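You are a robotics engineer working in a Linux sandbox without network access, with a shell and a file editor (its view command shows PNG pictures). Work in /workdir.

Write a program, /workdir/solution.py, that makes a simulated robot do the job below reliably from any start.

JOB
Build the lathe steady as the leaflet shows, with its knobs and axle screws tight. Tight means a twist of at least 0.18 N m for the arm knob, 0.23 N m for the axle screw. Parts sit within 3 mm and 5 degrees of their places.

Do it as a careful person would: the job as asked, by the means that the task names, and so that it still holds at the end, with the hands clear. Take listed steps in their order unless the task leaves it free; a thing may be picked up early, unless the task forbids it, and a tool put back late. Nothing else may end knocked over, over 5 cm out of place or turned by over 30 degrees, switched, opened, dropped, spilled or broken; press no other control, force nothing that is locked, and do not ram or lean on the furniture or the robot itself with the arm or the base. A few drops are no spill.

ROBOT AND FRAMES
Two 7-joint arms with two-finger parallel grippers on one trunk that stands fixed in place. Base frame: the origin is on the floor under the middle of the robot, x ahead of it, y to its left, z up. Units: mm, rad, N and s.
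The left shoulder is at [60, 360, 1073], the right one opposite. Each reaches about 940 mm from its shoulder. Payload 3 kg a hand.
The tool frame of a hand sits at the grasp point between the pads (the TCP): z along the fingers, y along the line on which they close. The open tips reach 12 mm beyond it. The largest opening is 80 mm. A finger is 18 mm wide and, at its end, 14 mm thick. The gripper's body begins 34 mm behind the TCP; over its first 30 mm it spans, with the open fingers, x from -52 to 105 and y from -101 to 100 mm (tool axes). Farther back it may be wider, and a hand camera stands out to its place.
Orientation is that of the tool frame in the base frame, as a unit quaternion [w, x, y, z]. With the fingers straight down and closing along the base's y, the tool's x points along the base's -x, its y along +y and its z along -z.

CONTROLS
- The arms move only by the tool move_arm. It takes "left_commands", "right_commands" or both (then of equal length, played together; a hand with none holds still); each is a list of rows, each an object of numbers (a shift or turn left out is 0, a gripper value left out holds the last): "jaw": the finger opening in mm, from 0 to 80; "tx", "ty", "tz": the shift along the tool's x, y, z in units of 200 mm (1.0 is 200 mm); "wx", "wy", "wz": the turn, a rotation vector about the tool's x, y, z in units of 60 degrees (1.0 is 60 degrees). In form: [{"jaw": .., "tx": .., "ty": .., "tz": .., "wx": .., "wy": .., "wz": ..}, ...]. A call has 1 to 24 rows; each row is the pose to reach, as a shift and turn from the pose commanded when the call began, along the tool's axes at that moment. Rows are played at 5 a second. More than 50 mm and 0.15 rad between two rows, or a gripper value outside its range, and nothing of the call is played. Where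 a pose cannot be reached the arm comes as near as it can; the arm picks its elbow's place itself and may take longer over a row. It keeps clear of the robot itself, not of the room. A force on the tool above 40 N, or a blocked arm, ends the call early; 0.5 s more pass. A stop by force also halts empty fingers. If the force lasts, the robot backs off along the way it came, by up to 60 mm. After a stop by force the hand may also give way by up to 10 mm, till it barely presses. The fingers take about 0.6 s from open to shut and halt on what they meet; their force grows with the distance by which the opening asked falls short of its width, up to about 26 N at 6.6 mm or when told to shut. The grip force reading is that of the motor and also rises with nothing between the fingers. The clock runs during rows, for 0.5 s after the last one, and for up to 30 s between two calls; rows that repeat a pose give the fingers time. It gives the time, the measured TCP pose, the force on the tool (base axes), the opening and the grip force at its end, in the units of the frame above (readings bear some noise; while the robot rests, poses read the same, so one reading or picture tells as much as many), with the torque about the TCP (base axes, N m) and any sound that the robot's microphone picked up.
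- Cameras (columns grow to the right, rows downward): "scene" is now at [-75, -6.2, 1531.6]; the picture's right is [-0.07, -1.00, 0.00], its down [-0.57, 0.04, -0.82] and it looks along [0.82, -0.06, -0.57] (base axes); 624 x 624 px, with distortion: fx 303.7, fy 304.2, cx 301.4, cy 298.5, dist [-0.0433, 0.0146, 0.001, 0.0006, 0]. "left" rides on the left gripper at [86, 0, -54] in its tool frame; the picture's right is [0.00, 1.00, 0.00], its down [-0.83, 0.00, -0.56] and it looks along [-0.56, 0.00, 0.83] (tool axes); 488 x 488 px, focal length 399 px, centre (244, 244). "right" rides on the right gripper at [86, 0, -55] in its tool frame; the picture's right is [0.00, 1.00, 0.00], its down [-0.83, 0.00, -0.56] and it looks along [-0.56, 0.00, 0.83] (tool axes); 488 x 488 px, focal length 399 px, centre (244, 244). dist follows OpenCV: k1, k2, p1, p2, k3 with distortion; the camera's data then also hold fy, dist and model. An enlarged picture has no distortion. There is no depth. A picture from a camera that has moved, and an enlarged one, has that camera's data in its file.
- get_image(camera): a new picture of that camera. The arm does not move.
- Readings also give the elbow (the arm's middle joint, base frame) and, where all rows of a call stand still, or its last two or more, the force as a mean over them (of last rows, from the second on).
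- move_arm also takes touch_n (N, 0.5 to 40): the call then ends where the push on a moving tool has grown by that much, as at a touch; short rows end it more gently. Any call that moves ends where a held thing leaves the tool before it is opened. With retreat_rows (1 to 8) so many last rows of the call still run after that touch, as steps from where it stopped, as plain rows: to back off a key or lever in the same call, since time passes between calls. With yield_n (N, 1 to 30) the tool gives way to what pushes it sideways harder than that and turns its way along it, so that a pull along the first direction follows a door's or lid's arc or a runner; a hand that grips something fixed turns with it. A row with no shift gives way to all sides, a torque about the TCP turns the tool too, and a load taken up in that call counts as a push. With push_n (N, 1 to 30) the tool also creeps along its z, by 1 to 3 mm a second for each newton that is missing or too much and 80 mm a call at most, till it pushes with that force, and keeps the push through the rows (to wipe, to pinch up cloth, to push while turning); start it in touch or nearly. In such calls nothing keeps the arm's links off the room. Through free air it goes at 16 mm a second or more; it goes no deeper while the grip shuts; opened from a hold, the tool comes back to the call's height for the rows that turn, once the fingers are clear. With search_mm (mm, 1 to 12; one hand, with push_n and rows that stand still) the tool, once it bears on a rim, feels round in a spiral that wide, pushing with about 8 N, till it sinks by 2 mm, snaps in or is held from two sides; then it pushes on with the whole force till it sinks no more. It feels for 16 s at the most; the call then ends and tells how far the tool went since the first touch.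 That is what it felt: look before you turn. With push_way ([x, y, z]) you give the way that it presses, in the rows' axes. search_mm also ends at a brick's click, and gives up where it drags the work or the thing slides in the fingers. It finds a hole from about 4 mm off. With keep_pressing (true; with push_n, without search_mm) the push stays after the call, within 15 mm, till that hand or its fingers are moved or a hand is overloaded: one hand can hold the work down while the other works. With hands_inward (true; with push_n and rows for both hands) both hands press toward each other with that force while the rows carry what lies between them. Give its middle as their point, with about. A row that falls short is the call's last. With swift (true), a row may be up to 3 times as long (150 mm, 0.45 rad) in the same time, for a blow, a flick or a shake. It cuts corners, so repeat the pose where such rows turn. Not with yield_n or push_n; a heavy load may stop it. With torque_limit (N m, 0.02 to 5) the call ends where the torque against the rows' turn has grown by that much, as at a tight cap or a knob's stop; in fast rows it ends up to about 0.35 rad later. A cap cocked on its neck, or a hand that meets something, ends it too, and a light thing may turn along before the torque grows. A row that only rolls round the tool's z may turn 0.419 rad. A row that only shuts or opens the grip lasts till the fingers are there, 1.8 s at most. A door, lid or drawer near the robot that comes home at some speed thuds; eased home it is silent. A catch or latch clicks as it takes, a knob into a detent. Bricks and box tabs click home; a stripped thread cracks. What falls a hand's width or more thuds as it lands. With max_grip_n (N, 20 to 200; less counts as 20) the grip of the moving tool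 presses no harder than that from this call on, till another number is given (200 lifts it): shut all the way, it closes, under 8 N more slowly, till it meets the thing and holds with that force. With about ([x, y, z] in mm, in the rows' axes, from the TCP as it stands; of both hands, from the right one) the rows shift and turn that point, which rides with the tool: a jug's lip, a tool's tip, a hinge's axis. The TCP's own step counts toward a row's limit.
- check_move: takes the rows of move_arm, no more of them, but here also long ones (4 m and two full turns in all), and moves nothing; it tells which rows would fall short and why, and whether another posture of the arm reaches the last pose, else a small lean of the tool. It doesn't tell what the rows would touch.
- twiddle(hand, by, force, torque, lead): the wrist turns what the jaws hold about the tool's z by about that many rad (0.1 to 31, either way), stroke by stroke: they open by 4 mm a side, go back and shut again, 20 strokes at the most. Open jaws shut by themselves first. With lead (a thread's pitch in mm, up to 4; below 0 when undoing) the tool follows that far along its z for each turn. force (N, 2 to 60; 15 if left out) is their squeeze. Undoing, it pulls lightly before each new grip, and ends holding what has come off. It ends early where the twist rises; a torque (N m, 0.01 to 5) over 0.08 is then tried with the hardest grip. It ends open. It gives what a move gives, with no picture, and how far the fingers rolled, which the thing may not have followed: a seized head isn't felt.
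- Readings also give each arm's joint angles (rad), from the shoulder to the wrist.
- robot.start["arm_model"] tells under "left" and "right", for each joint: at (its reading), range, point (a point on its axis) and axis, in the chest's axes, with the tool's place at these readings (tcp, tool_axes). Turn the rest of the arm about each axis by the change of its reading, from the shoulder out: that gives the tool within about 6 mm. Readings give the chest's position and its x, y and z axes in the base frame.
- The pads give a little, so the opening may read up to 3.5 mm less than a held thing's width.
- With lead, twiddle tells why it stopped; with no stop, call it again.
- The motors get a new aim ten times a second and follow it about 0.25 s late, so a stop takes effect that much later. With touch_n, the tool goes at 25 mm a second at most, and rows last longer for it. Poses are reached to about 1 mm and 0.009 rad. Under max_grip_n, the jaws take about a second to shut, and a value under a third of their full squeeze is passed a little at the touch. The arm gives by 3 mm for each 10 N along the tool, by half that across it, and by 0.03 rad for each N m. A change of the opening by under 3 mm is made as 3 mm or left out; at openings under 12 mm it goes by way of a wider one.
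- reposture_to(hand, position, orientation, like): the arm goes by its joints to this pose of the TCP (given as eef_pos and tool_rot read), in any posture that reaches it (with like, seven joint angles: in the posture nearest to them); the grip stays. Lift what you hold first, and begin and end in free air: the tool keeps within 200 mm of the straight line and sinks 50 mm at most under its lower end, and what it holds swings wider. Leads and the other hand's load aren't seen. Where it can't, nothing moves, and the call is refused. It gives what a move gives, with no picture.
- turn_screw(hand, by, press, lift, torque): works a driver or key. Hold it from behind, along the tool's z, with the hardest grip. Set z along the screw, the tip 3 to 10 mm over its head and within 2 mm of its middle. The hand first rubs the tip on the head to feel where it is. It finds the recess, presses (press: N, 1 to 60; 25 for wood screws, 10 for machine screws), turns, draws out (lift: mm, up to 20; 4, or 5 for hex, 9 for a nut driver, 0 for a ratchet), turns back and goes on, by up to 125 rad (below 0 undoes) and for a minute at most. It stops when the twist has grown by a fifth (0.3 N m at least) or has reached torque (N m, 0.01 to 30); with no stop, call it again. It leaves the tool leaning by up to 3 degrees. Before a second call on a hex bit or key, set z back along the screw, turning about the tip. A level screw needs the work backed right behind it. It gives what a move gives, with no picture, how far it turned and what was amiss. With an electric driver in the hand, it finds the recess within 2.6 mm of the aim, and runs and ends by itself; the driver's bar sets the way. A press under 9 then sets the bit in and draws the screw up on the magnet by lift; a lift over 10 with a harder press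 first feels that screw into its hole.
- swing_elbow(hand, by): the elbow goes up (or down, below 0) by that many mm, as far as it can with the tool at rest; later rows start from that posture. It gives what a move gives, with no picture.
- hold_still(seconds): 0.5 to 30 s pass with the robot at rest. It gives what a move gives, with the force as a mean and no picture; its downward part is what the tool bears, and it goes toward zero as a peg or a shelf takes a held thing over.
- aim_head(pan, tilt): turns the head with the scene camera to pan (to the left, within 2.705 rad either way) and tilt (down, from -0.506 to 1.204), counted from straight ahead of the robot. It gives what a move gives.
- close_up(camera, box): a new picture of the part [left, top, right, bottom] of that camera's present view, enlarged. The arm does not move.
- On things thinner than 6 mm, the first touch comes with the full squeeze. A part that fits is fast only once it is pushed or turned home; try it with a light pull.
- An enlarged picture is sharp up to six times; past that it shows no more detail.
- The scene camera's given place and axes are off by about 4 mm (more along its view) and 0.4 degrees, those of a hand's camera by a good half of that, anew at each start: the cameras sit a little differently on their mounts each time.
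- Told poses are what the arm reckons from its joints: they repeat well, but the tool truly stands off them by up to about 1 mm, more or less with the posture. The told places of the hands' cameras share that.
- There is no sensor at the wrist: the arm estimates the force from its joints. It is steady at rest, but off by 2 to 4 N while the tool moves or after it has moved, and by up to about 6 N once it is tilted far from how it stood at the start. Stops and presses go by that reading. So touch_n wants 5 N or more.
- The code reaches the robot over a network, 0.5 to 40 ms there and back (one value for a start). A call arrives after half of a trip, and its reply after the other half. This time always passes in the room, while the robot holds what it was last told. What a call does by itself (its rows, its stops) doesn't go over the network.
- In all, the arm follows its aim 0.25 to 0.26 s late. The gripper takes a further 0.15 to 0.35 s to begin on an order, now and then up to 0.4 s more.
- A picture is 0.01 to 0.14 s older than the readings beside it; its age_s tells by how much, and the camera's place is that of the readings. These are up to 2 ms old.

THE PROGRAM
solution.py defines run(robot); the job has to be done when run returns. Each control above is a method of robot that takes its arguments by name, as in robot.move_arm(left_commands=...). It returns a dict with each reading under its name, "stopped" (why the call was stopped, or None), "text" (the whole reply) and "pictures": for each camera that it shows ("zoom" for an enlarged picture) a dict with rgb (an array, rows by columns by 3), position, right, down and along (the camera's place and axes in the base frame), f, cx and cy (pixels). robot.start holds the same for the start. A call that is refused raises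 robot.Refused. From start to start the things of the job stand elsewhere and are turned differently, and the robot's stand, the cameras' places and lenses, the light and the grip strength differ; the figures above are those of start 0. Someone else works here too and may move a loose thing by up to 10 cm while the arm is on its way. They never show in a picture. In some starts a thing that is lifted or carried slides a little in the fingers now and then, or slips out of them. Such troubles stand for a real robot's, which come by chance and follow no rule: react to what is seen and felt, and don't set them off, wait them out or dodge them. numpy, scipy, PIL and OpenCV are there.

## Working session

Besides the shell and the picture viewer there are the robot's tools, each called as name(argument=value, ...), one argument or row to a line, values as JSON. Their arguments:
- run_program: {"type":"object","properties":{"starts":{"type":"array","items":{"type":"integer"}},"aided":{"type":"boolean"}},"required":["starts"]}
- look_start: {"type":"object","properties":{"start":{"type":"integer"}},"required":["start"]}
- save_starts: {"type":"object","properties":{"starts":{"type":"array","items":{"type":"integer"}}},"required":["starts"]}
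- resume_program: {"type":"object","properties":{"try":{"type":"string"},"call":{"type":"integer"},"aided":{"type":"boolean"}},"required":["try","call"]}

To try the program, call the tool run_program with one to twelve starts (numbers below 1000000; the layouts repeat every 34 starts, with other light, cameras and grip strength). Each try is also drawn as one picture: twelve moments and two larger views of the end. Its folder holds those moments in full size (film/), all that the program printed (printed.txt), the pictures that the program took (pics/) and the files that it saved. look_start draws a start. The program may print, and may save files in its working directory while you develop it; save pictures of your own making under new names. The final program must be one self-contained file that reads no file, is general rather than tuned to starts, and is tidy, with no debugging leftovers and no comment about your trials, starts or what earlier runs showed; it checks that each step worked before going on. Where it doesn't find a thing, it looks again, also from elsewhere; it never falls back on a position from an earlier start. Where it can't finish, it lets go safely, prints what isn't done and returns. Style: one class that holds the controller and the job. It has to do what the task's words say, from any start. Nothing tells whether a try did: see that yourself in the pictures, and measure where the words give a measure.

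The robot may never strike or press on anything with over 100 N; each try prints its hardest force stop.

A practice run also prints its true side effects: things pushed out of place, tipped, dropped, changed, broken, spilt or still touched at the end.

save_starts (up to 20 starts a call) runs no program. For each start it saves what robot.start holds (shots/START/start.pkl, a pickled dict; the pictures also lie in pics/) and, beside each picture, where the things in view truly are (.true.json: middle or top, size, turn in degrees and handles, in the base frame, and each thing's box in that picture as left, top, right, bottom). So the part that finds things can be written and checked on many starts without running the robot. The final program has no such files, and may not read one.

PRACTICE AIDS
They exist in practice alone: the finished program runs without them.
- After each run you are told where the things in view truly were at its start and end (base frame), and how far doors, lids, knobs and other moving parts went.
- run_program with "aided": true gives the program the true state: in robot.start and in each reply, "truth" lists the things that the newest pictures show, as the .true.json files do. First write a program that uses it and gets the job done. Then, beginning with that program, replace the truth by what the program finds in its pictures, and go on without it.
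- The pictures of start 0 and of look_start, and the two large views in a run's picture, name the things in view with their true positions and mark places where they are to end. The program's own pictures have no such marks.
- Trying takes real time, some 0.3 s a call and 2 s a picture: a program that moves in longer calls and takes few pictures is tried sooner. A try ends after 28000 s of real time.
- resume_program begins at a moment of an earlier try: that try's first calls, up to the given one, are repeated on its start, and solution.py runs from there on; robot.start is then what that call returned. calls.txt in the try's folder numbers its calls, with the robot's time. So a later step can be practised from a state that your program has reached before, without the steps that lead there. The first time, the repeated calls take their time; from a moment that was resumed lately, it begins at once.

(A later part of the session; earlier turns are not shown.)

```bash
cd /workdir; cat src/a_geo.py src/b_models.py
```

```text
"""Builds the lathe steady shown on the leaflet with a two-armed robot.

Units are mm, rad, N and s. A pose is a 4 x 4 matrix; a part's own z axis
points up when the part is mounted, and its origin lies on its lowest face.
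"""
from functools import cache
from itertools import product
from types import SimpleNamespace as Bag

import cv2
import numpy as np
from scipy.optimize import least_squares
from scipy.spatial.transform import Rotation

deg = np.radians
UP = np.array([0.0, 0.0, 1.0])
HANDS = ("left", "right")


# ---------------------------------------------------------------- poses

def unit(v):
    v = np.asarray(v, float)
    return v / (np.linalg.norm(v) + 1e-12)


def units(vectors):
    return vectors / (np.linalg.norm(vectors, axis=-1, keepdims=True) + 1e-9)


def ramp(values, low, high):
    return np.clip((values - low) / (high - low), 0, 1)


def turn(vector):
    """Rotation matrix of a rotation vector."""
    return cv2.Rodrigues(np.asarray(vector, float))[0]


def turn_vector(matrix):
    return Rotation.from_matrix(matrix).as_rotvec()


def heading(angle):
    return np.array([np.cos(angle), np.sin(angle), 0.0])


def bearing(v):
    return float(np.arctan2(v[1], v[0]))


def wrap(angle, period=2 * np.pi):
    return (angle + period / 2) % period - period / 2


def angle_between(a, b):
    return float(np.arccos(np.clip(unit(a) @ unit(b), -1, 1)))


def pose(position=(0, 0, 0), rotation=None):
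    result = np.eye(4)
    result[:3, 3] = position
    if rotation is not None:
        result[:3, :3] = rotation
    return result


def level_pose(position, yaw=0.0):
    return pose(position, turn(UP * yaw))


def apply(frame, points):
    return np.asarray(points, float) @ frame[:3, :3].T + frame[:3, 3]


def inverse(frame):
    return pose(-frame[:3, :3].T @ frame[:3, 3], frame[:3, :3].T)


def shifted(frame, shift):
    return pose(frame[:3, 3] + shift, frame[:3, :3])


def turned(frame, vector, about):
    """The frame turned by a rotation vector about a point."""
    rotation = turn(vector)
    return pose(about + rotation @ (frame[:3, 3] - about), rotation @ frame[:3, :3])


def swing(a, b):
    """Rotation vector of the shortest turn from direction a to direction b."""
    axis = np.cross(a, b)
    if np.linalg.norm(axis) < 1e-9:
        axis = np.cross(a, [0.6, 0.8, 0.1])
    return unit(axis) * angle_between(a, b)


def blend(a, b, share):
    """The pose that lies a share of the way from a to b."""
    spin = turn_vector(b[:3, :3] @ a[:3, :3].T)
    return pose(a[:3, 3] + share * (b[:3, 3] - a[:3, 3]), turn(spin * share) @ a[:3, :3])


def line(a, b, step=45.0):
    """Poses on the straight way from a to b, no more than a step and 0.135 rad apart."""
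    way = inverse(a) @ b
    count = int(np.ceil(max(np.linalg.norm(way[:3, 3]) / step, np.linalg.norm(turn_vector(way[:3, :3])) / 0.135, 1)))
    return [blend(a, b, row / count) for row in range(1, count + 1)]


def tool_pose(position, yaw, lean=0.0, toward=0.0):
    """Fingers down with the camera on the side of yaw + pi, then leaned so
    that the fingers point a little toward the bearing `toward`."""
    tip = turn(np.cross(heading(toward), UP) * lean)
    return pose(position, tip @ turn(UP * yaw) @ np.diag([-1.0, 1.0, -1.0]))


# ---------------------------------------------------------------- solids

def circle(radius, z, centre=(0, 0), corners=32):
    a = np.arange(corners) * 2 * np.pi / corners
    return np.c_[centre[0] + radius * np.cos(a), centre[1] + radius * np.sin(a), np.full(corners, float(z))]


def rectangle(length, width, z, centre=(0, 0)):
    signs = np.array([[1, 1], [-1, 1], [-1, -1], [1, -1]])
    return np.c_[signs * [length / 2, width / 2] + centre, np.full(4, float(z))]


def cylinder(radius, low, high, centre=(0, 0), chamfer=0.0, corners=32):
    rings = [(radius - chamfer, low), (radius, low + chamfer), (radius, high - chamfer), (radius - chamfer, high)]
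    cloud = np.vstack([circle(r, z, centre, corners) for r, z in rings[:None if chamfer else 0] or rings[1:3]])
    return Bag(round=True, frame=pose([*centre, (low + high) / 2]), cloud=cloud, bore=0.0,
               half=np.array([radius, radius, (high - low) / 2]))


def block(length, width, low, high, centre=(0, 0), yaw=0.0):
    frame = level_pose([*centre, (low + high) / 2], yaw)
    half = np.array([length, width, high - low]) / 2
    cloud = apply(frame, np.vstack([rectangle(length, width, z) for z in (-half[2], half[2])]))
    return Bag(round=False, frame=frame, cloud=cloud, half=half)


def placed(frame, solid):
    return Bag(**{**vars(solid), "frame": frame @ solid.frame, "cloud": apply(frame, solid.cloud)})


def shell(low, high, spacing):
    """Points on the surface of a box."""
    axes = [np.linspace(a, b, int(np.ceil((b - a) / spacing)) + 1) for a, b in zip(low, high)]
    points = np.stack(np.meshgrid(*axes), -1).reshape(-1, 3)
    return points[(np.isclose(points, low) | np.isclose(points, high)).any(1)]


def skin(solid):
    """Points on the surface of a solid."""
    points = shell(-solid.half, solid.half, max(3.0, solid.half.max() / 12))
    if solid.round:
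        across = np.abs(points[:, :2]).max(1) / (np.hypot(*points[:, :2].T) + 1e-9)
        points[:, :2] *= across[:, None]
    return apply(solid.frame, points)


def layer(*solids, dark=False, marks=()):
    """Solids of one colour. Marks are the outlines of openings: (polygon, direction that it faces)."""
    return Bag(solids=solids, dark=dark, marks=marks)


# ---------------------------------------------------------------- the parts

RING_TOP, STUD_TOP, STUD_RADIUS, SLOT, HOLE = 18.0, 46.0, 104.0, 17.0, -45.0
STUDS = deg([0, 120, 240])
BOARD_TOP, KEY_BLOCK = 9.0, np.array([110.0, -290.0, 45.0])


def hollow(solid, bore):
    return Bag(**{**vars(solid), "bore": bore})


def rounded(length, width, low, high, radius):
    cuts = np.array([[0, 1, 1], [1, 0, 1], [1, 1, 0], [0.42, 0.42, 0.42]]) * radius
    cloud = np.vstack([block(length - 2 * x, width - 2 * y, low + z, high - z).cloud for x, y, z in cuts])
    return Bag(**{**vars(block(length, width, low, high)), "cloud": cloud})


def cone(narrow, wide, low, high):
    return Bag(**{**vars(cylinder(wide, low, high)), "cloud": np.vstack([circle(narrow, low), circle(wide, high)])})


def opening(radius, z, centre=(0, 0), facing=UP):
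    return circle(radius, z, centre), facing


def model(*layers, height):
    solids = [solid for part in layers for solid in part.solids]
    return Bag(layers=layers, solids=solids, height=height, middle=UP * height / 2,
               skin=np.vstack([skin(solid) for solid in solids]))


MODELS = {
    "board": model(
        layer(block(305, 795, -0.1, 0), dark=True),
        layer(block(160, 24, 0, 12, (-50, -292)), block(160, 24, 0, 28, (-50, -355)),
              marks=[opening(radius, z, (x, y)) for x in (-115, -50, 15)
                     for radius, z, y in ((5.4, 12, -292), (3.3, 28, -355))]),
        layer(block(36, 40, 0, KEY_BLOCK[2], KEY_BLOCK[:2]), marks=[opening(3.8, KEY_BLOCK[2], KEY_BLOCK[:2])]),
        height=0),
    "ring": model(
        layer(hollow(cylinder(125, 0, RING_TOP), 66), block(60, 140, 0, RING_TOP, (-120, 0)),
              marks=[(circle(67.5, RING_TOP, corners=64), UP)]),
        layer(*[block(44, 6.5, RING_TOP, RING_TOP + 3.6, (heading(a) * 96.6 + heading(a + np.pi / 2) * side)[:2], a)
                for a in STUDS for side in (-18, 18)], dark=True),
        layer(*[cylinder(3, RING_TOP, STUD_TOP, heading(a)[:2] * STUD_RADIUS, 0.8) for a in STUDS],
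              *[cylinder(4, RING_TOP, RING_TOP + 16, (-134, y), 0.9) for y in (-40, 40)]),
        height=36),
    "foot": model(
        layer(block(120, 28, 0, 30), marks=[opening(4.3, z, (x, 0), UP * np.sign(z - 1))
                                            for x in (-40, 40) for z in (0, 30)]),
        height=30),
    "arm": model(
        layer(block(118, 28, 0, 12), marks=[opening(5.3, 12, (HOLE, 0)), (rectangle(23, 6.9, 12, (SLOT, 0)), UP)]),
        height=12),
    "washer": model(
        layer(cylinder(13, 0, 9, chamfer=0.5), marks=[opening(3.4, 8.6), opening(3.4, 0.4, facing=-UP)]),
        height=9),
    "knob": model(
        layer(cylinder(7, 0, 9, chamfer=0.5)),
        layer(cylinder(12.7, 9, 22, chamfer=1),
              *[cylinder(4.4, 9, 22, heading(a)[:2] * 11.4, 1, 16) for a in deg(np.arange(0, 360, 60))], dark=True),
        height=22),
    "axle": model(
        layer(cylinder(5, 0, 6, chamfer=0.5), cylinder(9, 6, 11, chamfer=0.6), cylinder(6, 11, 30, chamfer=0.6),
              marks=[opening(3.1, 29.2)]),
        height=30),
    "wheel": model(
        layer(cylinder(19, 0.4, 17.6, chamfer=2, corners=28),
              marks=[opening(6.25, 17.5), opening(6.25, 0.5, facing=-UP)]),
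        height=18),
    "screw": model(
        layer(cylinder(2.85, 0, 35.5, chamfer=0.9), cylinder(8.9, 35.5, 36.8), cylinder(4.8, 36.8, 42, chamfer=0.4),
              dark=True),
        height=42),
    "key": model(
        layer(cylinder(2.5, 0, 76), dark=True),
        layer(cone(4.1, 7.9, 76, 92), rounded(75.5, 19.8, 92, 114, 3)),
        height=114),
}
```

```bash
cd /workdir; cat src/c_fit.py src/d_space.py
```

```text
# ---------------------------------------------------------------- pictures

def project(shot, points):
    local = (np.asarray(points, float) - shot.frame[:3, 3]) @ shot.frame[:3, :3]
    return local[..., :2] / np.maximum(local[..., 2:], 1e-3) * shot.f + shot.centre


def unproject(shot, pixels, z):
    """Where the rays through pixels meet the level z."""
    flat = (np.asarray(pixels, float) - shot.centre) / shot.f
    rays = np.concatenate([flat, np.ones_like(flat[..., :1])], -1) @ shot.frame[:3, :3].T
    return shot.frame[:3, 3] + rays * (z - shot.frame[2, 3]) / np.minimum(rays[..., 2:], -1e-3)


def scale_at(shot, point):
    """Pixels per mm at a point."""
    return shot.f / max((point - shot.frame[:3, 3]) @ shot.frame[:3, 2], 1.0)


def sample(image, pixels):
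    pixels = np.asarray(pixels, np.float32)
    return cv2.remap(image, pixels[..., 0], pixels[..., 1], cv2.INTER_LINEAR, borderMode=cv2.BORDER_REPLICATE)


def hull(pixels):
    """Indices of the convex hull, running so that (dy, -dx) points outward."""
    return cv2.convexHull(pixels.astype(np.float32), returnPoints=False)[:, 0]


def depth_inside(polygon, pixels):
    """How far pixels lie inside a convex polygon."""
    along = np.roll(polygon, -1, 0) - polygon
    outward = along[:, ::-1] * [1, -1] / (np.hypot(*along.T)[:, None] + 1e-9)
    return ((polygon * outward).sum(1) - pixels @ outward.T).min(1)


def paint(mask, pixels, value=1):
    corners = cv2.convexHull(np.round(np.clip(pixels, -3e3, 3e3) * 16).astype(np.int32))
    cv2.fillConvexPoly(mask, corners, value, cv2.LINE_8, 4)


def trace(points, pixels, spacing):
    """Evenly spaced samples of a closed outline: points, pixels and outward normals."""
    along = np.roll(pixels, -1, 0) - pixels
    lengths = np.hypot(*along.T) + 1e-9
    ends = np.cumsum(lengths)
    steps = np.linspace(0, ends[-1], int(np.clip(ends[-1] / spacing, 8, 400)), endpoint=False) + 0.01
    edge = np.minimum(np.searchsorted(ends, steps), len(ends) - 1)
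    share = (1 - (ends[edge] - steps) / lengths[edge])[:, None]
    spots = points[edge] + share * (np.roll(points, -1, 0) - points)[edge]
    return spots, pixels[edge] + share * along[edge], along[edge][:, ::-1] * [1, -1] / lengths[edge, None]


def in_view(shot, points, border=3):
    """Which points lie inside the picture and behind none of its blinds (the fingers and what they hold)."""
    pixels = project(shot, points)
    seen = ((pixels > border) & (pixels < shot.size - 1 - border)).all(-1)
    for solid in shot.blinds:
        back = inverse(solid.frame)
        eye = apply(back, shot.frame[:3, 3])
        rays = apply(back, points) - eye + 1e-9
        near, far = np.sort([(-solid.half - eye) / rays, (solid.half - eye) / rays], 0)
        seen &= near.max(-1) > np.minimum(far.min(-1), 0.995)
    return seen


def in_sight(shot, points):
    """Which points are in view and not behind the shot's screen of heights."""
    seen = in_view(shot, points)
    if shot.screen is not None:
        rays = points[seen, None] + units(shot.frame[:3, 3] - points[seen])[:, None] * np.arange(4, 130, 5)[:, None]
        seen[seen] = (rays[..., 2] > height_at(shot.screen, rays) - 2).all(1)
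    return seen


def outline(shot, layers, frame, spacing, focus=None):
    """The visible outline of a model: points (in its frame), normals (in the picture), dark inside or not."""
    eye = apply(inverse(frame), shot.frame[:3, 3])
    covers, found = [], []
    for part in reversed(layers):
        loops = [(solid.cloud, part.dark) for solid in part.solids]
        loops += [(points, True) for points, facing in part.marks if unit(eye - points[0]) @ facing > 0.25]
        shapes = []
        for points, _ in loops:
            pixels = project(shot, apply(frame, points))
            order = hull(pixels)
            shapes.append((points[order], pixels[order]))
        bodies = [pixels for _, pixels in shapes[:len(part.solids)]]
        for index, (points, corners) in enumerate(shapes):
            spots, pixels, normals = trace(points, corners, spacing)
            seen = np.ones(len(spots), bool)
            for other in covers:
                seen &= depth_inside(other, pixels) < -2.0
            if index < len(bodies):
                for other in bodies[:index] + bodies[index + 1:]:
                    seen &= depth_inside(other, pixels) < -0.3
            found.append(np.c_[spots, normals, np.full(len(spots), loops[index][1])][seen])
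        covers += bodies
    found = np.vstack(found)
    if focus is not None:
        found = found[np.hypot(*(found[:, :2] - focus[:2]).T) < focus[2]]
    found = found[in_sight(shot, apply(frame, found[:, :3]))]
    return found[:, :3], found[:, 3:5], found[:, 5] > 0


def edge_strength(step, dark):
    """Strength of colour steps (outside minus inside); around a dark thing only a rise counts."""
    return np.where(dark, np.maximum(step.mean(-1), 0), np.sqrt((step ** 2).mean(-1)))


def find_edges(shot, pixels, normals, dark, reach):
    """Offset along each normal, and strength, of the best edge within reach."""
    stride = max(0.5, reach / 8)
    width = max(2, int(round(0.8 / stride)))
    count = int(np.ceil(reach / stride)) + 1
    offsets = np.arange(-count - width, count + width + 1) * stride
    line = pixels[:, None] + offsets[:, None] * normals[:, None]
    across = normals[:, None, ::-1] * [1, -1] * max(1.0, stride)
    profile = sum(sample(shot.image, line + k * across) for k in (-1, 0, 1)) / 3
    profile = cv2.blur(profile, (3, 1))
    strength = edge_strength(profile[:, 2 * width:] - profile[:, :-2 * width], dark[:, None])
    offsets = offsets[width:-width]
    before, here, after = strength[:, :-2], strength[:, 1:-1], strength[:, 2:]
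    merit = np.sqrt(here) * ((here >= before) & (here > after)) * np.exp(-0.7 * (offsets[1:-1] / reach) ** 2)
    rows, best = np.arange(len(pixels)), merit.argmax(1)
    a, b, c = before[rows, best], here[rows, best], after[rows, best]
    fine = np.clip(0.5 * (a - c) / np.minimum(a - 2 * b + c, -1e-6), -0.5, 0.5)
    gloom = 1 + 30 / (10 + profile.mean((1, 2)))
    return offsets[best + 1] + fine * stride, b * gloom * (merit[rows, best] > 0)


def best_shift(shot, pixels, normals, dark, reach):
    """The shift in the picture, within reach, that lays an outline best on edges."""
    stride = max(1.0, reach / 9)
    grid = np.arange(-9, 10) * stride
    shifts = np.stack(np.meshgrid(grid, grid), -1).reshape(-1, 2)
    shifts = shifts[np.hypot(*shifts.T) <= reach + 0.01]
    few = slice(None, None, max(1, len(pixels) // 150))
    spots, span = pixels[few] + shifts[:, None], normals[few] * max(1.5, stride)
    strength = edge_strength(sample(shot.image, spots + span) - sample(shot.image, spots - span), dark[few])
    merit = (strength / (strength + 20)).mean(1) * (1 - 0.1 * (np.hypot(*shifts.T) / reach) ** 2)
    return shifts[merit.argmax()]


def fit(shots, layers, frame, doubt, reach, middle=(0, 0, 0), slack=0.0, focus=None):
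    """Lays a model on the edges of pictures, starting from a pose.

    doubt holds the standard deviations of that pose (shifts along and turns
    about the base axes), reach how far (mm) the outline may have to move, and
    slack how far (mm) each picture may be off against the others. With a focus
    (x, y, radius) only that much of the model counts.
    """
    start, nudges = frame, np.zeros((len(shots), 2))
    prior = np.diag(np.maximum(np.r_[doubt, np.full(nudges.size, slack)], 1e-5) ** -2.0)
    result = Bag(pose=frame, match=0.0, pairs=[], seen=0)
    for stage, share in enumerate((1.0, 0.45, 0.45, 0.25, 0.12, 0.0, 0.0)):
        centre = apply(frame, middle)
        rows, misses, weights, widths, hits, result.pairs = [], [], [], [], [], []
        for index, shot in enumerate(shots):
            scale = scale_at(shot, centre)
            points, normals, dark = outline(shot, layers, frame, max(3.0, 0.8 * scale), focus)
            if len(points) < 8:
                continue
            world = apply(frame, points)
            pixels = project(shot, world) + nudges[index] * scale
            span = max(2.0, 0.35 * scale, share * reach * scale)
            if stage == 0:
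                offsets = normals @ best_shift(shot, pixels, normals, dark, span)
                strength = np.full(len(points), 30.0)
            else:
                offsets, strength = find_edges(shot, pixels, normals, dark, span)
            depth = (world - shot.frame[:3, 3]) @ shot.frame[:3, 2]
            slope = np.c_[normals * shot.f, -((pixels - shot.centre) * normals).sum(1)] / depth[:, None]
            slope = slope @ shot.frame[:3, :3].T
            own = np.kron(np.eye(len(shots))[index], normals * scale)
            noise = max(0.5, 0.12 * scale, 0.3 * span if stage else 0) * np.sqrt(max(1, len(points) / 40))
            sure = strength ** 2 / (strength ** 2 + 8 ** 2)
            rows.append(np.c_[slope, np.cross(world - centre, slope) * (stage > 0), own] / noise)
            misses.append(offsets / noise)
            weights.append(sure)
            widths.append(np.full(len(points), (0.4 if stage else 9) * span / noise))
            hits.append(sure * (np.abs(offsets) < max(1.2, 0.3 * scale)))
            result.pairs.append((shot, points, pixels + offsets[:, None] * normals, normals, sure))
        if not rows:
            return Bag(pose=start, match=0.0, pairs=[], seen=0)
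        rows, misses, weights, widths, hits = map(np.concatenate, (rows, misses, weights, widths, hits))
        gone = np.r_[centre - apply(start, middle), turn_vector(frame[:3, :3] @ start[:3, :3].T), nudges.ravel()]
        step = np.zeros(len(gone))
        for _ in range(4):
            weight = weights / (1 + ((misses - rows @ step) / widths) ** 2) ** 2
            step = np.linalg.solve(rows.T @ (rows * weight[:, None]) + prior, rows.T @ (weight * misses) - prior @ gone)
        frame, nudges = shifted(turned(frame, step[3:6], centre), step[:3]), nudges + step[6:].reshape(-1, 2)
        result.pose, result.match, result.seen = frame, float(hits.mean()), len(hits)
    return result


def pad_edges(shot, mount):
    """The borders between each white finger and its dark pad: points (tool frame), pixels, normals, weights."""
    shot, found = Bag(**{**vars(shot), "frame": mount}), []
    for side in (1, -1):
        lines = np.array([np.linspace([8.5, 9.4, -3], [8.5, 9.4, 5], 9), np.linspace([6, 8, -6.1], [-5, 8, -6.1], 9)])
        lines = (lines + [0, shot.jaw / 2, 0]) * [1, side, 1]
        pixels = project(shot, lines)
        along = pixels[:, -1] - pixels[:, 0]
        normals = np.repeat(side * along[:, ::-1] * [1, -1] / np.hypot(*along.T)[:, None], 9, 0)
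        pixels, dark = pixels.reshape(-1, 2), np.ones(18, bool)
        for reach in (30, 6):
            pixels = pixels + best_shift(shot, pixels, normals, dark, reach)
        offsets, strength = find_edges(shot, pixels, normals, dark, 3)
        found.append((lines.reshape(-1, 3), pixels + offsets[:, None] * normals, normals, (strength > 25) * 1.0))
    return found


def calibrate(fits, mount):
    """The camera's true pose on the hand, from fits of the ring at rest and from the pads in those pictures."""
    pairs = [found.pairs[0] for found in fits]
    pads = [edges for shot, *_ in pairs for edges in pad_edges(shot, mount)]

    def corrected(frame, change):
        return frame @ pose(change[:3], turn(change[3:] / 1000))

    def misses(change):
        camera, ring = corrected(mount, change[:6]), corrected(fits[0].pose, change[6:])
        sets = [(inverse(shot.tool) @ ring, points, pixels, normals, sure * np.sqrt(40 / len(sure)))
                for shot, points, pixels, normals, sure in pairs] + [(np.eye(4), *edges) for edges in pads]
        lens = Bag(frame=camera, f=pairs[0][0].f, centre=pairs[0][0].centre)
        return np.concatenate([((project(lens, apply(frame, points)) - pixels) * normals).sum(1) * weights
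                               for frame, points, pixels, normals, weights in sets] + [change[:3] / 6, change[3:6] / 12])

    best = least_squares(misses, np.zeros(12), loss="cauchy", f_scale=0.7)
    return Bag(mount=corrected(mount, best.x[:6]), ring=corrected(fits[0].pose, best.x[6:]), error=np.median(np.abs(best.fun)))


# ---------------------------------------------------------------- reach

SHOULDERS = {"left": np.array([60.0, 360.0, 1073.0]), "right": np.array([60.0, -360.0, 1073.0])}
SIDES = {"left": 1, "right": -1}
UPPER_ARM, FOREARM, FOREARM_KINK, WRIST_OFFSET, HAND_LENGTH = 326.6, 392.8, 0.212, 88.0, 207.0
ROLL_MIDDLE, ROLL_RANGE = -0.785, 2.862


def posture(hand, frames):
    """Shoulder-to-wrist distance, wrist bend and last joint's angle for tool poses, with the elbow up."""
    axis = frames[..., :3, 2]
    back = frames[..., :3, 3] - HAND_LENGTH * axis - SHOULDERS[hand]
    forearm = units(back * [1, 1, 0])
    for _ in range(4):
        offset = units(forearm - (forearm * axis).sum(-1, keepdims=True) * axis)
        wrist = back - WRIST_OFFSET * offset
        stretch = np.linalg.norm(wrist, axis=-1, keepdims=True)
        corner = np.arccos(np.clip((stretch ** 2 + FOREARM ** 2 - UPPER_ARM ** 2) / (2 * stretch * FOREARM), -1, 1))
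        pitch = np.arcsin(wrist[..., 2:] / stretch) - corner - FOREARM_KINK
        forearm = np.cos(pitch) * units(wrist * [1, 1, 0]) + np.sin(pitch) * UP
    roll = np.arctan2(-(offset * frames[..., :3, 1]).sum(-1), -(offset * frames[..., :3, 0]).sum(-1))
    bend = np.arccos(np.clip((forearm * axis).sum(-1), -1, 1))
    return stretch[..., 0], bend, ROLL_MIDDLE + wrap(SIDES[hand] * roll - ROLL_MIDDLE)


def strain(hand, frames):
    """Cost of coming near the arm's limits; infinite beyond them."""
    stretch, bend, roll = posture(hand, frames)
    nearness = np.maximum([(stretch - 685) / 25, (0.7 - bend) / 0.3, (np.abs(roll - ROLL_MIDDLE) - 2.3) / 0.4], 0)
    return np.where(nearness.max(0) > 1, np.inf, (nearness ** 2).sum(0))


def attitude(frame):
    """The yaw and the lean (as a level vector) that give this frame through tool_pose."""
    tilt = swing(-UP, frame[:3, 2])
    return bearing(-(turn(-tilt) @ frame[:3, 0])), np.cross(UP, tilt)


def sweep(hand, start, end, roll):
    """Tool poses from start to end, four to a row, along which the last joint turns evenly from its angle `roll`."""
    leans, rolls = [attitude(frame)[1] for frame in (start, end)], posture(hand, np.array([start, end]))[2]
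    rolls[0] = roll + wrap(rolls[0] - roll)

    def poses(shares):
        mixed = np.c_[1 - shares, shares]
        frames = np.array([tool_pose(position, 0.0, np.linalg.norm(lean), bearing(lean))
                           for position, lean in zip(mixed @ [start[:3, 3], end[:3, 3]], mixed @ leans)])
        return frames @ [level_pose((0, 0, 0), spin) for spin in SIDES[hand] * (posture(hand, frames)[2] - mixed @ rolls)]

    shares = np.linspace(0, 1, 61)
    steps = np.diff(poses(shares), axis=0)
    rows = np.maximum(np.linalg.norm(steps[:, :3, 3], axis=1) / 44, np.linalg.norm(steps[:, :3, :3], axis=(1, 2)) / 0.18)
    rows = np.r_[0, np.cumsum(rows + 1e-6)]
    return poses(np.interp(np.linspace(0, rows[-1], 4 * int(np.ceil(rows[-1])) + 1), rows, shares))


# ---------------------------------------------------------------- free space

MAP_CORNER, MAP_SIZE = np.array([400, -900]), (800, 1700)
HAND_BOXES = (((-20, -100, -104), (20, 100, -34)), ((-52, -16, -80), (-31, 16, -42)),
              ((24, -14, -80), (70, 14, -62)), ((70, -15, -78), (103, 15, -44)))
HAND = np.vstack([*[shell(low, high, 13) for low, high in HAND_BOXES],
                  *[circle(44 if z > -150 else 58, z, corners=20) for z in range(-105, -280, -22)]])
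HAND_CORNERS = np.vstack([shell(low, high, 999) for low, high in HAND_BOXES])


@cache
def fingers(inner, opening, spacing=3.6):
    """Points around the room that the fingers pass while they close from an opening to an inner width."""
    points = shell((-9, 0, -33), (9, 14 + (opening - inner) / 2, 12), spacing)
    points = points[(points[:, 2] > 4) | (np.abs(points[:, 0]) > 8.9) & ((points[:, 1] == 0) | (points[:, 1] == points[:, 1].max()))]
    points[:, 1] += inner / 2 + (points[:, 1] > 0) * np.maximum(-8 - points[:, 2], 0) * 0.8
    return np.vstack([points, points * [1, -1, 1]])


def finger_blocks(opening):
    return [block(18.5, thick, low, high, (0, side * (opening + thick + 1) / 2))
            for side in (1, -1) for thick, low, high in ((14, -8, 12.5), (32, -34, -8))]


def build_up(heights, solids):
    """A copy of a height map with solids standing on it."""
    heights = heights.copy()
    for solid in solids:
        corners = solid.cloud[:, :2] - MAP_CORNER
        low = np.clip(corners.min(0).astype(int) - 2, 0, np.array(MAP_SIZE) - 1)
        high = np.clip(corners.max(0).astype(int) + 3, low + 1, MAP_SIZE)
        mask = np.zeros(high - low, np.uint8)
        paint(mask, (corners - low)[:, ::-1])
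        if getattr(solid, "bore", 0):
            paint(mask, (apply(solid.frame, circle(solid.bore, 0))[:, :2] - MAP_CORNER - low)[:, ::-1], 0)
        patch = heights[low[0]:high[0], low[1]:high[1]]
        patch[mask > 0] = np.maximum(patch[mask > 0], solid.cloud[:, 2].max())
    return heights


def widen(heights, margin):
    return cv2.dilate(heights, cv2.getStructuringElement(cv2.MORPH_ELLIPSE, (2 * margin + 1,) * 2))


def height_at(heights, points):
    cells = np.clip(np.rint(points[..., :2] - MAP_CORNER).astype(int), 0, np.array(MAP_SIZE) - 1)
    return heights[cells[..., 0], cells[..., 1]]


def headroom(heights, frames, points):
    """How far points that ride on frames stay above a height map."""
    world = points @ np.swapaxes(frames[..., :3, :3], -1, -2) + frames[..., None, :3, 3]
    return (world[..., 2] - height_at(heights, world)).min(-1)
```

```bash
cd /workdir; cat src/e_find.py
```

```text
# ---------------------------------------------------------------- finding things

def plan_view(shot, image, middle, span, step):
    """A square of the level through middle, seen from straight above (rows along x), and its points."""
    ticks = np.arange(-span, span + 1, step)
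    points = middle + np.stack([*np.meshgrid(ticks, ticks, indexing="ij"), np.zeros((len(ticks),) * 2)], -1)
    return sample(image, project(shot, points)), points


def find_ring(shot, layers, level):
    """The fit of the ring, which is sought as a bright band between a dark bore and a dark surround."""
    grey = cv2.GaussianBlur(shot.image.mean(-1), (0, 0), 1.5 * scale_at(shot, unproject(shot, shot.centre, level)))
    grey = np.minimum(grey, np.percentile(grey, 70))
    view, points = plan_view(shot, grey, unproject(shot, shot.centre, level + RING_TOP), 330, 3)
    radius = np.hypot(*np.meshgrid(*[np.arange(-141, 142, 3)] * 2))
    bands = [(radius > low) & (radius < high) for low, high in ((69, 122), (45, 62), (130, 142))]
    pattern = sum(weight * band / band.sum() for weight, band in zip((2, -1, -1), bands))
    centre = points.reshape(-1, 3)[cv2.filter2D(view, -1, pattern).argmax()] - UP * RING_TOP
    ring = fit([shot], [layer(MODELS["ring"].solids[0])], pose(centre), [8, 8, 5, 0, 0, 0], 10).pose
    bright = np.array([[x, y, RING_TOP] for x in (-132, -144) for y in np.linspace(-62, 62, 6)])
    dim = np.vstack([bright * [0, 1, 1] - [160, 0, 0], [[-130, 80, RING_TOP], [-130, -80, RING_TOP]],
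                     *[solid.cloud[4:] * 0.7 + solid.frame[:3, 3] * 0.3 for solid in MODELS["ring"].layers[1].solids]])
    frames = [ring @ level_pose((0, 0, 0), yaw) for yaw in deg(np.arange(0, 360, 2))]
    merit = [np.subtract(*[sample(grey, project(shot, apply(frame, spots))[None]).mean() for spots in (bright, dim)])
             for frame in frames]
    return max((fit([shot], layers, frames[(np.argmax(merit) + third) % 180], [3, 3, 4, 0, 0, 0.05], 5)
                for third in (0, 60, 120)), key=lambda found: found.match)


COUNTS = {"arm": 3, "foot": 1, "wheel": 3, "axle": 3, "screw": 3, "knob": 3, "washer": 3}
SLACK = 0.6
BARS, DISCS = ("arm", "foot"), ("washer", "wheel")
REST_TILTS = {"arm": [0], "foot": [0], "washer": [0, 90], "wheel": [0, 90], "knob": [0, 53, 90, 180],
              "axle": [0, 99], "screw": [80]}


def greenness(logs):
    return logs[..., 1] - (logs[..., 0] + logs[..., 2]) / 2


def tones(shot, ground, level):
    """Log colours, freed of exposure and cast so that the mat, which lies at `level`, reads zero."""
    logs = np.log(cv2.GaussianBlur(shot.image, (0, 0), 1) + 4)
    grid = np.stack(np.meshgrid(*[np.linspace(4, side - 5, 30) for side in shot.size]), -1)
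    points, colours = unproject(shot, grid, level), sample(logs, grid)
    heights = height_at(ground, points)
    usable = in_view(shot, points) & (np.abs(heights - level) < 35) & (greenness(colours) < 0.15)
    offsets = colours - np.where(np.abs(heights - level)[..., None] < 1, 0, [0.74, 0.65, 0.63])
    return logs - np.median(offsets[usable if usable.any() else ...].reshape(-1, 3), 0).astype(np.float32)


def likeness(kind, logs):
    """How well colours (see tones) suit a kind of part, from 0 to 1."""
    light, warmth, green = logs.mean(-1), logs[..., 0] - logs[..., 2], greenness(logs)
    if kind in ("knob", "screw"):
        dark = ramp(-light - 5 * green, 0.1, 0.7) if kind == "knob" else ramp(-light, 0.3, 2.0)
        return dark * (1 - ramp(warmth, 0.25, 0.5)) * (1 - ramp(green, 0.1, 0.2))
    if kind == "washer":
        return ramp(light - 2.5 * warmth, 0.25, 0.75) * (1 - ramp(green, 0.1, 0.2))
    if kind in BARS:
        return ramp(warmth, 0.2, 0.32) * (0.5 + 0.5 * ramp((green - 0.03 * warmth) * (1 if kind == "foot" else -1), -0.02, 0.02))
    return ramp(warmth, 0.3, 0.55) * (0.2 + 0.8 * ramp((green - 0.13 * warmth) * (1 if kind == "axle" else -1), -0.03, 0.03))


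def colour_share(kind, shots, frame):
    """How much of a part's place has the part's colour, in the picture where that is most."""
    solids = MODELS[kind].layers[-1].solids
    points = apply(frame, np.vstack([0.8 * skin(solid)[::3] + 0.2 * solid.frame[:3, 3] for solid in solids]))
    shares = [likeness(kind, sample(shot.tones, project(shot, points)[None])[0][in_sight(shot, points)]) for shot in shots]
    return float(max(share.sum() / max(len(share), 0.3 * len(points)) for share in shares))


def centred(kind, centre, rotation):
    return pose(centre - rotation @ MODELS[kind].middle, rotation)


def centre_of(thing):
    return apply(thing.pose, MODELS[thing.kind].middle)


def tilt_of(frame):
    return angle_between(frame[:3, 2], UP)


def terrain(heights):
    """A height map with a narrowed and a widened copy, which allow for errors beside steps."""
    return Bag(exact=heights, narrow=-widen(-heights, 2), wide=widen(heights, 2))


def lowered(kind, frame, ground):
    """The frame moved up or down till the part touches the ground."""
    return shifted(frame, -UP * headroom(ground.narrow, frame, MODELS[kind].skin))


def overhang(kind, frame, ground):
    """How far a part's middle lies outside the points that bear it."""
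    points = apply(frame, MODELS[kind].skin)
    borne = points[points[:, 2] - height_at(ground.wide, points) < 2, :2]
    if len(borne) < 2:
        return np.inf
    middle = apply(frame, MODELS[kind].middle)[:2]
    return max(0.0, -cv2.pointPolygonTest(cv2.convexHull((borne - middle).astype(np.float32)), (0, 0), True))


def attitudes(kind, tilts, step):
    """Rotations of a part with these tilts, about every so many degrees around."""
    found = []
    for tilt in tilts:
        span = 360 if tilt % 180 or kind in BARS else 60 if kind == "knob" else 1
        spin = turn(UP * deg(30 if kind == "knob" else 0))
        found += [turn(UP * yaw) @ turn([0, deg(tilt), 0]) @ spin for yaw in deg(np.arange(0, span, step))]
    return found


def levelled(kind, frame):
    """The frame turned to the nearest tilt that the part can have on level ground."""
    if kind in DISCS and frame[2, 2] < 0:
        frame = frame @ pose(2 * MODELS[kind].middle, turn([np.pi, 0, 0]))
    tilt = deg(min(REST_TILTS[kind], key=lambda rest: abs(deg(rest) - tilt_of(frame))))
    axis = heading(bearing(frame[:3, 2])) * np.sin(tilt) + UP * np.cos(tilt)
    return turned(frame, swing(frame[:3, 2], axis), apply(frame, MODELS[kind].middle))


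def grounded(kind, frame, shots, ground):
    """The frame moved along the line of sight till the part touches the ground."""
    ray = np.mean([shot.frame[:3, 3] for shot in shots], 0) - apply(frame, MODELS[kind].middle)
    frames = np.array([shifted(frame, ray / ray[2] * rise) for rise in np.arange(-14, 14.1, 1.0)])
    return lowered(kind, frames[np.abs(headroom(ground.narrow, frames, MODELS[kind].skin)).argmin()], ground)


def examine(kind, shots, frame, ground, reach):
    """Fits a loose part near a pose, as lying flat and as leaning, and gives the likelier with its merit."""
    shape, tip = MODELS[kind], 0.08 if kind in BARS else 0.3
    first = fit(shots, shape.layers, frame, [reach, reach, 2, tip, tip, 0.3], reach, shape.middle, SLACK)
    things = [Bag(kind=kind, pose=first.pose, flat=False, merit=0.0)]
    for flat, start in ((True, levelled(kind, first.pose)), (False, first.pose)) if first.match > 0.3 else ():
        doubt = [2, 2, 0.05, 0, 0, 0.1] if flat else [2, 2, 0.3, tip / 2, tip / 2, 0.1]
        found = fit(shots, shape.layers, grounded(kind, start, shots, ground), doubt, 2.5, shape.middle, SLACK)
        merit = found.match * min(1.0, found.seen / 25) * ramp(colour_share(kind, shots, found.pose), 0.05, 0.5)
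        merit -= 0.06 * (not flat) + 0.05 * min(4.0, overhang(kind, found.pose, ground))
        things.append(Bag(kind=kind, pose=found.pose, flat=flat, merit=float(merit)))
    return max(things, key=lambda thing: thing.merit)


def identify(kind, shots, centre, rotations, ground):
    """The best fit of a part around a place. If no given rotation serves well, other attitudes are tried."""
    def best(frames, *rivals):
        fits = [examine(kind, shots, lowered(kind, frame, ground), ground, 10 if kind in BARS else 6) for frame in frames]
        return max([*rivals, *fits], key=lambda thing: thing.merit)

    thing = best([centred(kind, centre, rotation) for rotation in rotations])
    if kind in (*BARS, "screw") and 0.2 < thing.merit < 0.9:
        length = thing.pose[:3, 2] * 8 if kind == "screw" else thing.pose[:3, 0] * 14
        thing = best([shifted(thing.pose, length * steps) for steps in (-2, -1, 1, 2)], thing)
    if thing.flat and thing.merit > (0.85 if kind in BARS else 0.68) or colour_share(kind, shots, thing.pose) < 0.15:
        return thing
    if kind in BARS:
        return best([turned(thing.pose, thing.pose[:3, axis] * tip, centre_of(thing))
                     for axis, tip in ((0, 0.3), (0, -0.3), (1, 0.1), (1, -0.1))], thing)
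    tilts = {"screw": (55, 85, 115), "axle": (45, 80, 115), "knob": (25, 55, 90)}.get(kind, (25, 55))
    return best([centred(kind, centre, rotation) for rotation in attitudes(kind, tilts, 45)], thing)


def stencil(kind, rotation, step):
    """A filter that answers to a part's outline as seen from above."""
    half = int((70 if kind in BARS else 32) / step)
    frame, body = centred(kind, np.zeros(3), rotation), np.zeros((2 * half + 1,) * 2, np.uint8)
    for solid in MODELS[kind].solids:
        paint(body, apply(frame, solid.cloud)[:, 1::-1] / step + half)
    around = cv2.dilate(body, np.ones((7, 7), np.uint8)).astype(np.float32) - body
    if kind in DISCS and rotation[2, 2] > 0.9:
        cv2.circle(body, (half, half), int((3 if kind == "washer" else 10) / step), 0, -1)
    return (body / body.sum() - around / around.sum()).astype(np.float32)


def mosaic(shots, level):
    """The tones of pictures that were taken from one place, as seen from above on a level."""
    middle = np.mean([unproject(shot, (shot.size - 1) / 2, level) for shot in shots], 0)
    view = None
    for shot in shots:
        colours, points = plan_view(shot, shot.tones, middle, 250, 2)
        seen = in_view(shot, points, -4)
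        view = view or Bag(tones=colours, points=points, seen=seen, step=2, eye=shot.frame[:3, 3])
        view.tones[seen], view.seen = colours[seen], view.seen | seen
    return view


def footprint(solids, view, margin):
    """The mask of solids in a view from above."""
    mask, level = np.zeros(view.seen.shape, np.uint8), view.points[0, 0, 2]
    for solid in solids:
        points = view.eye + (solid.cloud - view.eye) * (level - view.eye[2]) / (solid.cloud[:, 2:] - view.eye[2])
        paint(mask, (points - view.points[0, 0])[:, 1::-1] / view.step)
    return widen(mask, int(np.ceil(margin / view.step))) > 0


def sightings(kind, view, ground, known, count):
    """Places that look like a part: (strength, centre, likely rotations). `known` solids are left out."""
    rotations = attitudes(kind, REST_TILTS[kind], 10 if kind in BARS else 15)
    rise = height_at(ground.wide, view.points) - view.points[..., 2]
    vacant = view.seen & ~footprint(known, view, 2) & (rise > -25)
    evidence = (likeness(kind, view.tones) * vacant).astype(np.float32)
    answers = np.array([cv2.filter2D(evidence, -1, stencil(kind, rotation, view.step)) for rotation in rotations])
    best = answers.max(0) * (vacant & (rise < 60))
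    for _ in range(count):
        peak = np.unravel_index(best.argmax(), best.shape)
        order = np.argsort(-answers[(slice(None), *peak)])
        chosen = [*order[:2], *[index for index in order if rotations[index][2, 2] > 0.9][:1]]
        centre = view.points[peak]
        lift = height_at(ground.narrow, centre) + (6 if kind == "screw" else MODELS[kind].middle[2]) - centre[2]
        yield best[peak], centre + (view.eye - centre) * lift / (view.eye - centre)[2], [rotations[i] for i in set(chosen)]
        best[np.linalg.norm(view.points - centre, axis=-1) < (40 if kind in BARS else 14)] = 0


def facing(shots, point):
    """The shots that show some of the surroundings of a point."""
    return [shot for shot in shots if (np.abs(project(shot, point) - shot.size / 2) < shot.size / 2 + 25).all()]


def overlap(first, second):
    """Whether two fits claim the same room."""
    near = np.linalg.norm(centre_of(first) - centre_of(second))
    return near < (25 if first.kind in BARS else 7 if "screw" in (first.kind, second.kind) else 15)


def find_parts(kind, wanted, shots, views, ground, known):
    """The best `wanted` loose parts of a kind."""
    found, tried = [], []
    places = [place for view in views for place in sightings(kind, view, ground, known, wanted + 3)]
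    for strength, centre, rotations in sorted(places, key=lambda place: -place[0]):
        if strength < 0.08 or len(tried) > wanted + 8 or sum(thing.merit > 0.5 for thing in found) >= wanted:
            break
        spots = tried + [centre_of(thing) for thing in found if thing.merit > 0.5]
        if all(np.hypot(*(centre - spot)[:2]) > 8 for spot in spots) and facing(shots, centre):
            tried.append(centre)
            thing = identify(kind, facing(shots, centre), centre, rotations, ground)
            if thing.merit > max([0.3] + [other.merit for other in found if overlap(thing, other)]):
                found = [other for other in found if not overlap(thing, other)] + [thing]
    return sorted(found, key=lambda thing: -thing.merit)[:wanted]


def fit_key(shots, board, frame):
    """The fit of the key, which can lean in its block, from about this pose."""
    screen = build_up(np.zeros(MAP_SIZE, np.float32), [placed(board, MODELS["board"].solids[-1])])
    shots = [Bag(**{**vars(shot), "screen": screen}) for shot in shots]
    for reach in (6, 2):
        found = fit(shots, MODELS["key"].layers, frame, [0.4, 0.4, 0.5, 0.04, 0.04, 0.2], reach, UP * 22, SLACK * (len(shots) > 1))
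        frame = found.pose
    return found


def cloth_solids(view):
    """Blocks that stand for a green cloth in a view from above."""
    green = cv2.erode((view.seen & (greenness(view.tones) > 0.2) & (likeness("axle", view.tones) < 0.1)).astype(np.uint8),
                      np.ones((5, 5), np.uint8))
    return [block(14, 14, 0, point[2] + 15, point[:2]) for point in view.points[::4, ::4][green[::4, ::4] > 0]]


def bench_heights(board):
    """Height map of the bench with the board, the leaflet that leans behind it and the planks beside that."""
    leaflet = [block(200, 760, 0, 50 + 1.7 * depth, (292 + depth, 0)) for depth in range(0, 160, 10)]
    planks = [block(200, 220, 0, 25, (262, y)) for y in (-555, 555)]
    solids = [block(900, 1350, -50, -BOARD_TOP, (255, 0)), block(310, 800, -BOARD_TOP, 0), *MODELS["board"].solids[1:]]
    return build_up(np.zeros(MAP_SIZE, np.float32), [placed(board, solid) for solid in solids + leaflet + planks])


def solids_of(things):
    return [placed(thing.pose, solid) for thing in things for solid in MODELS[thing.kind].solids]
```

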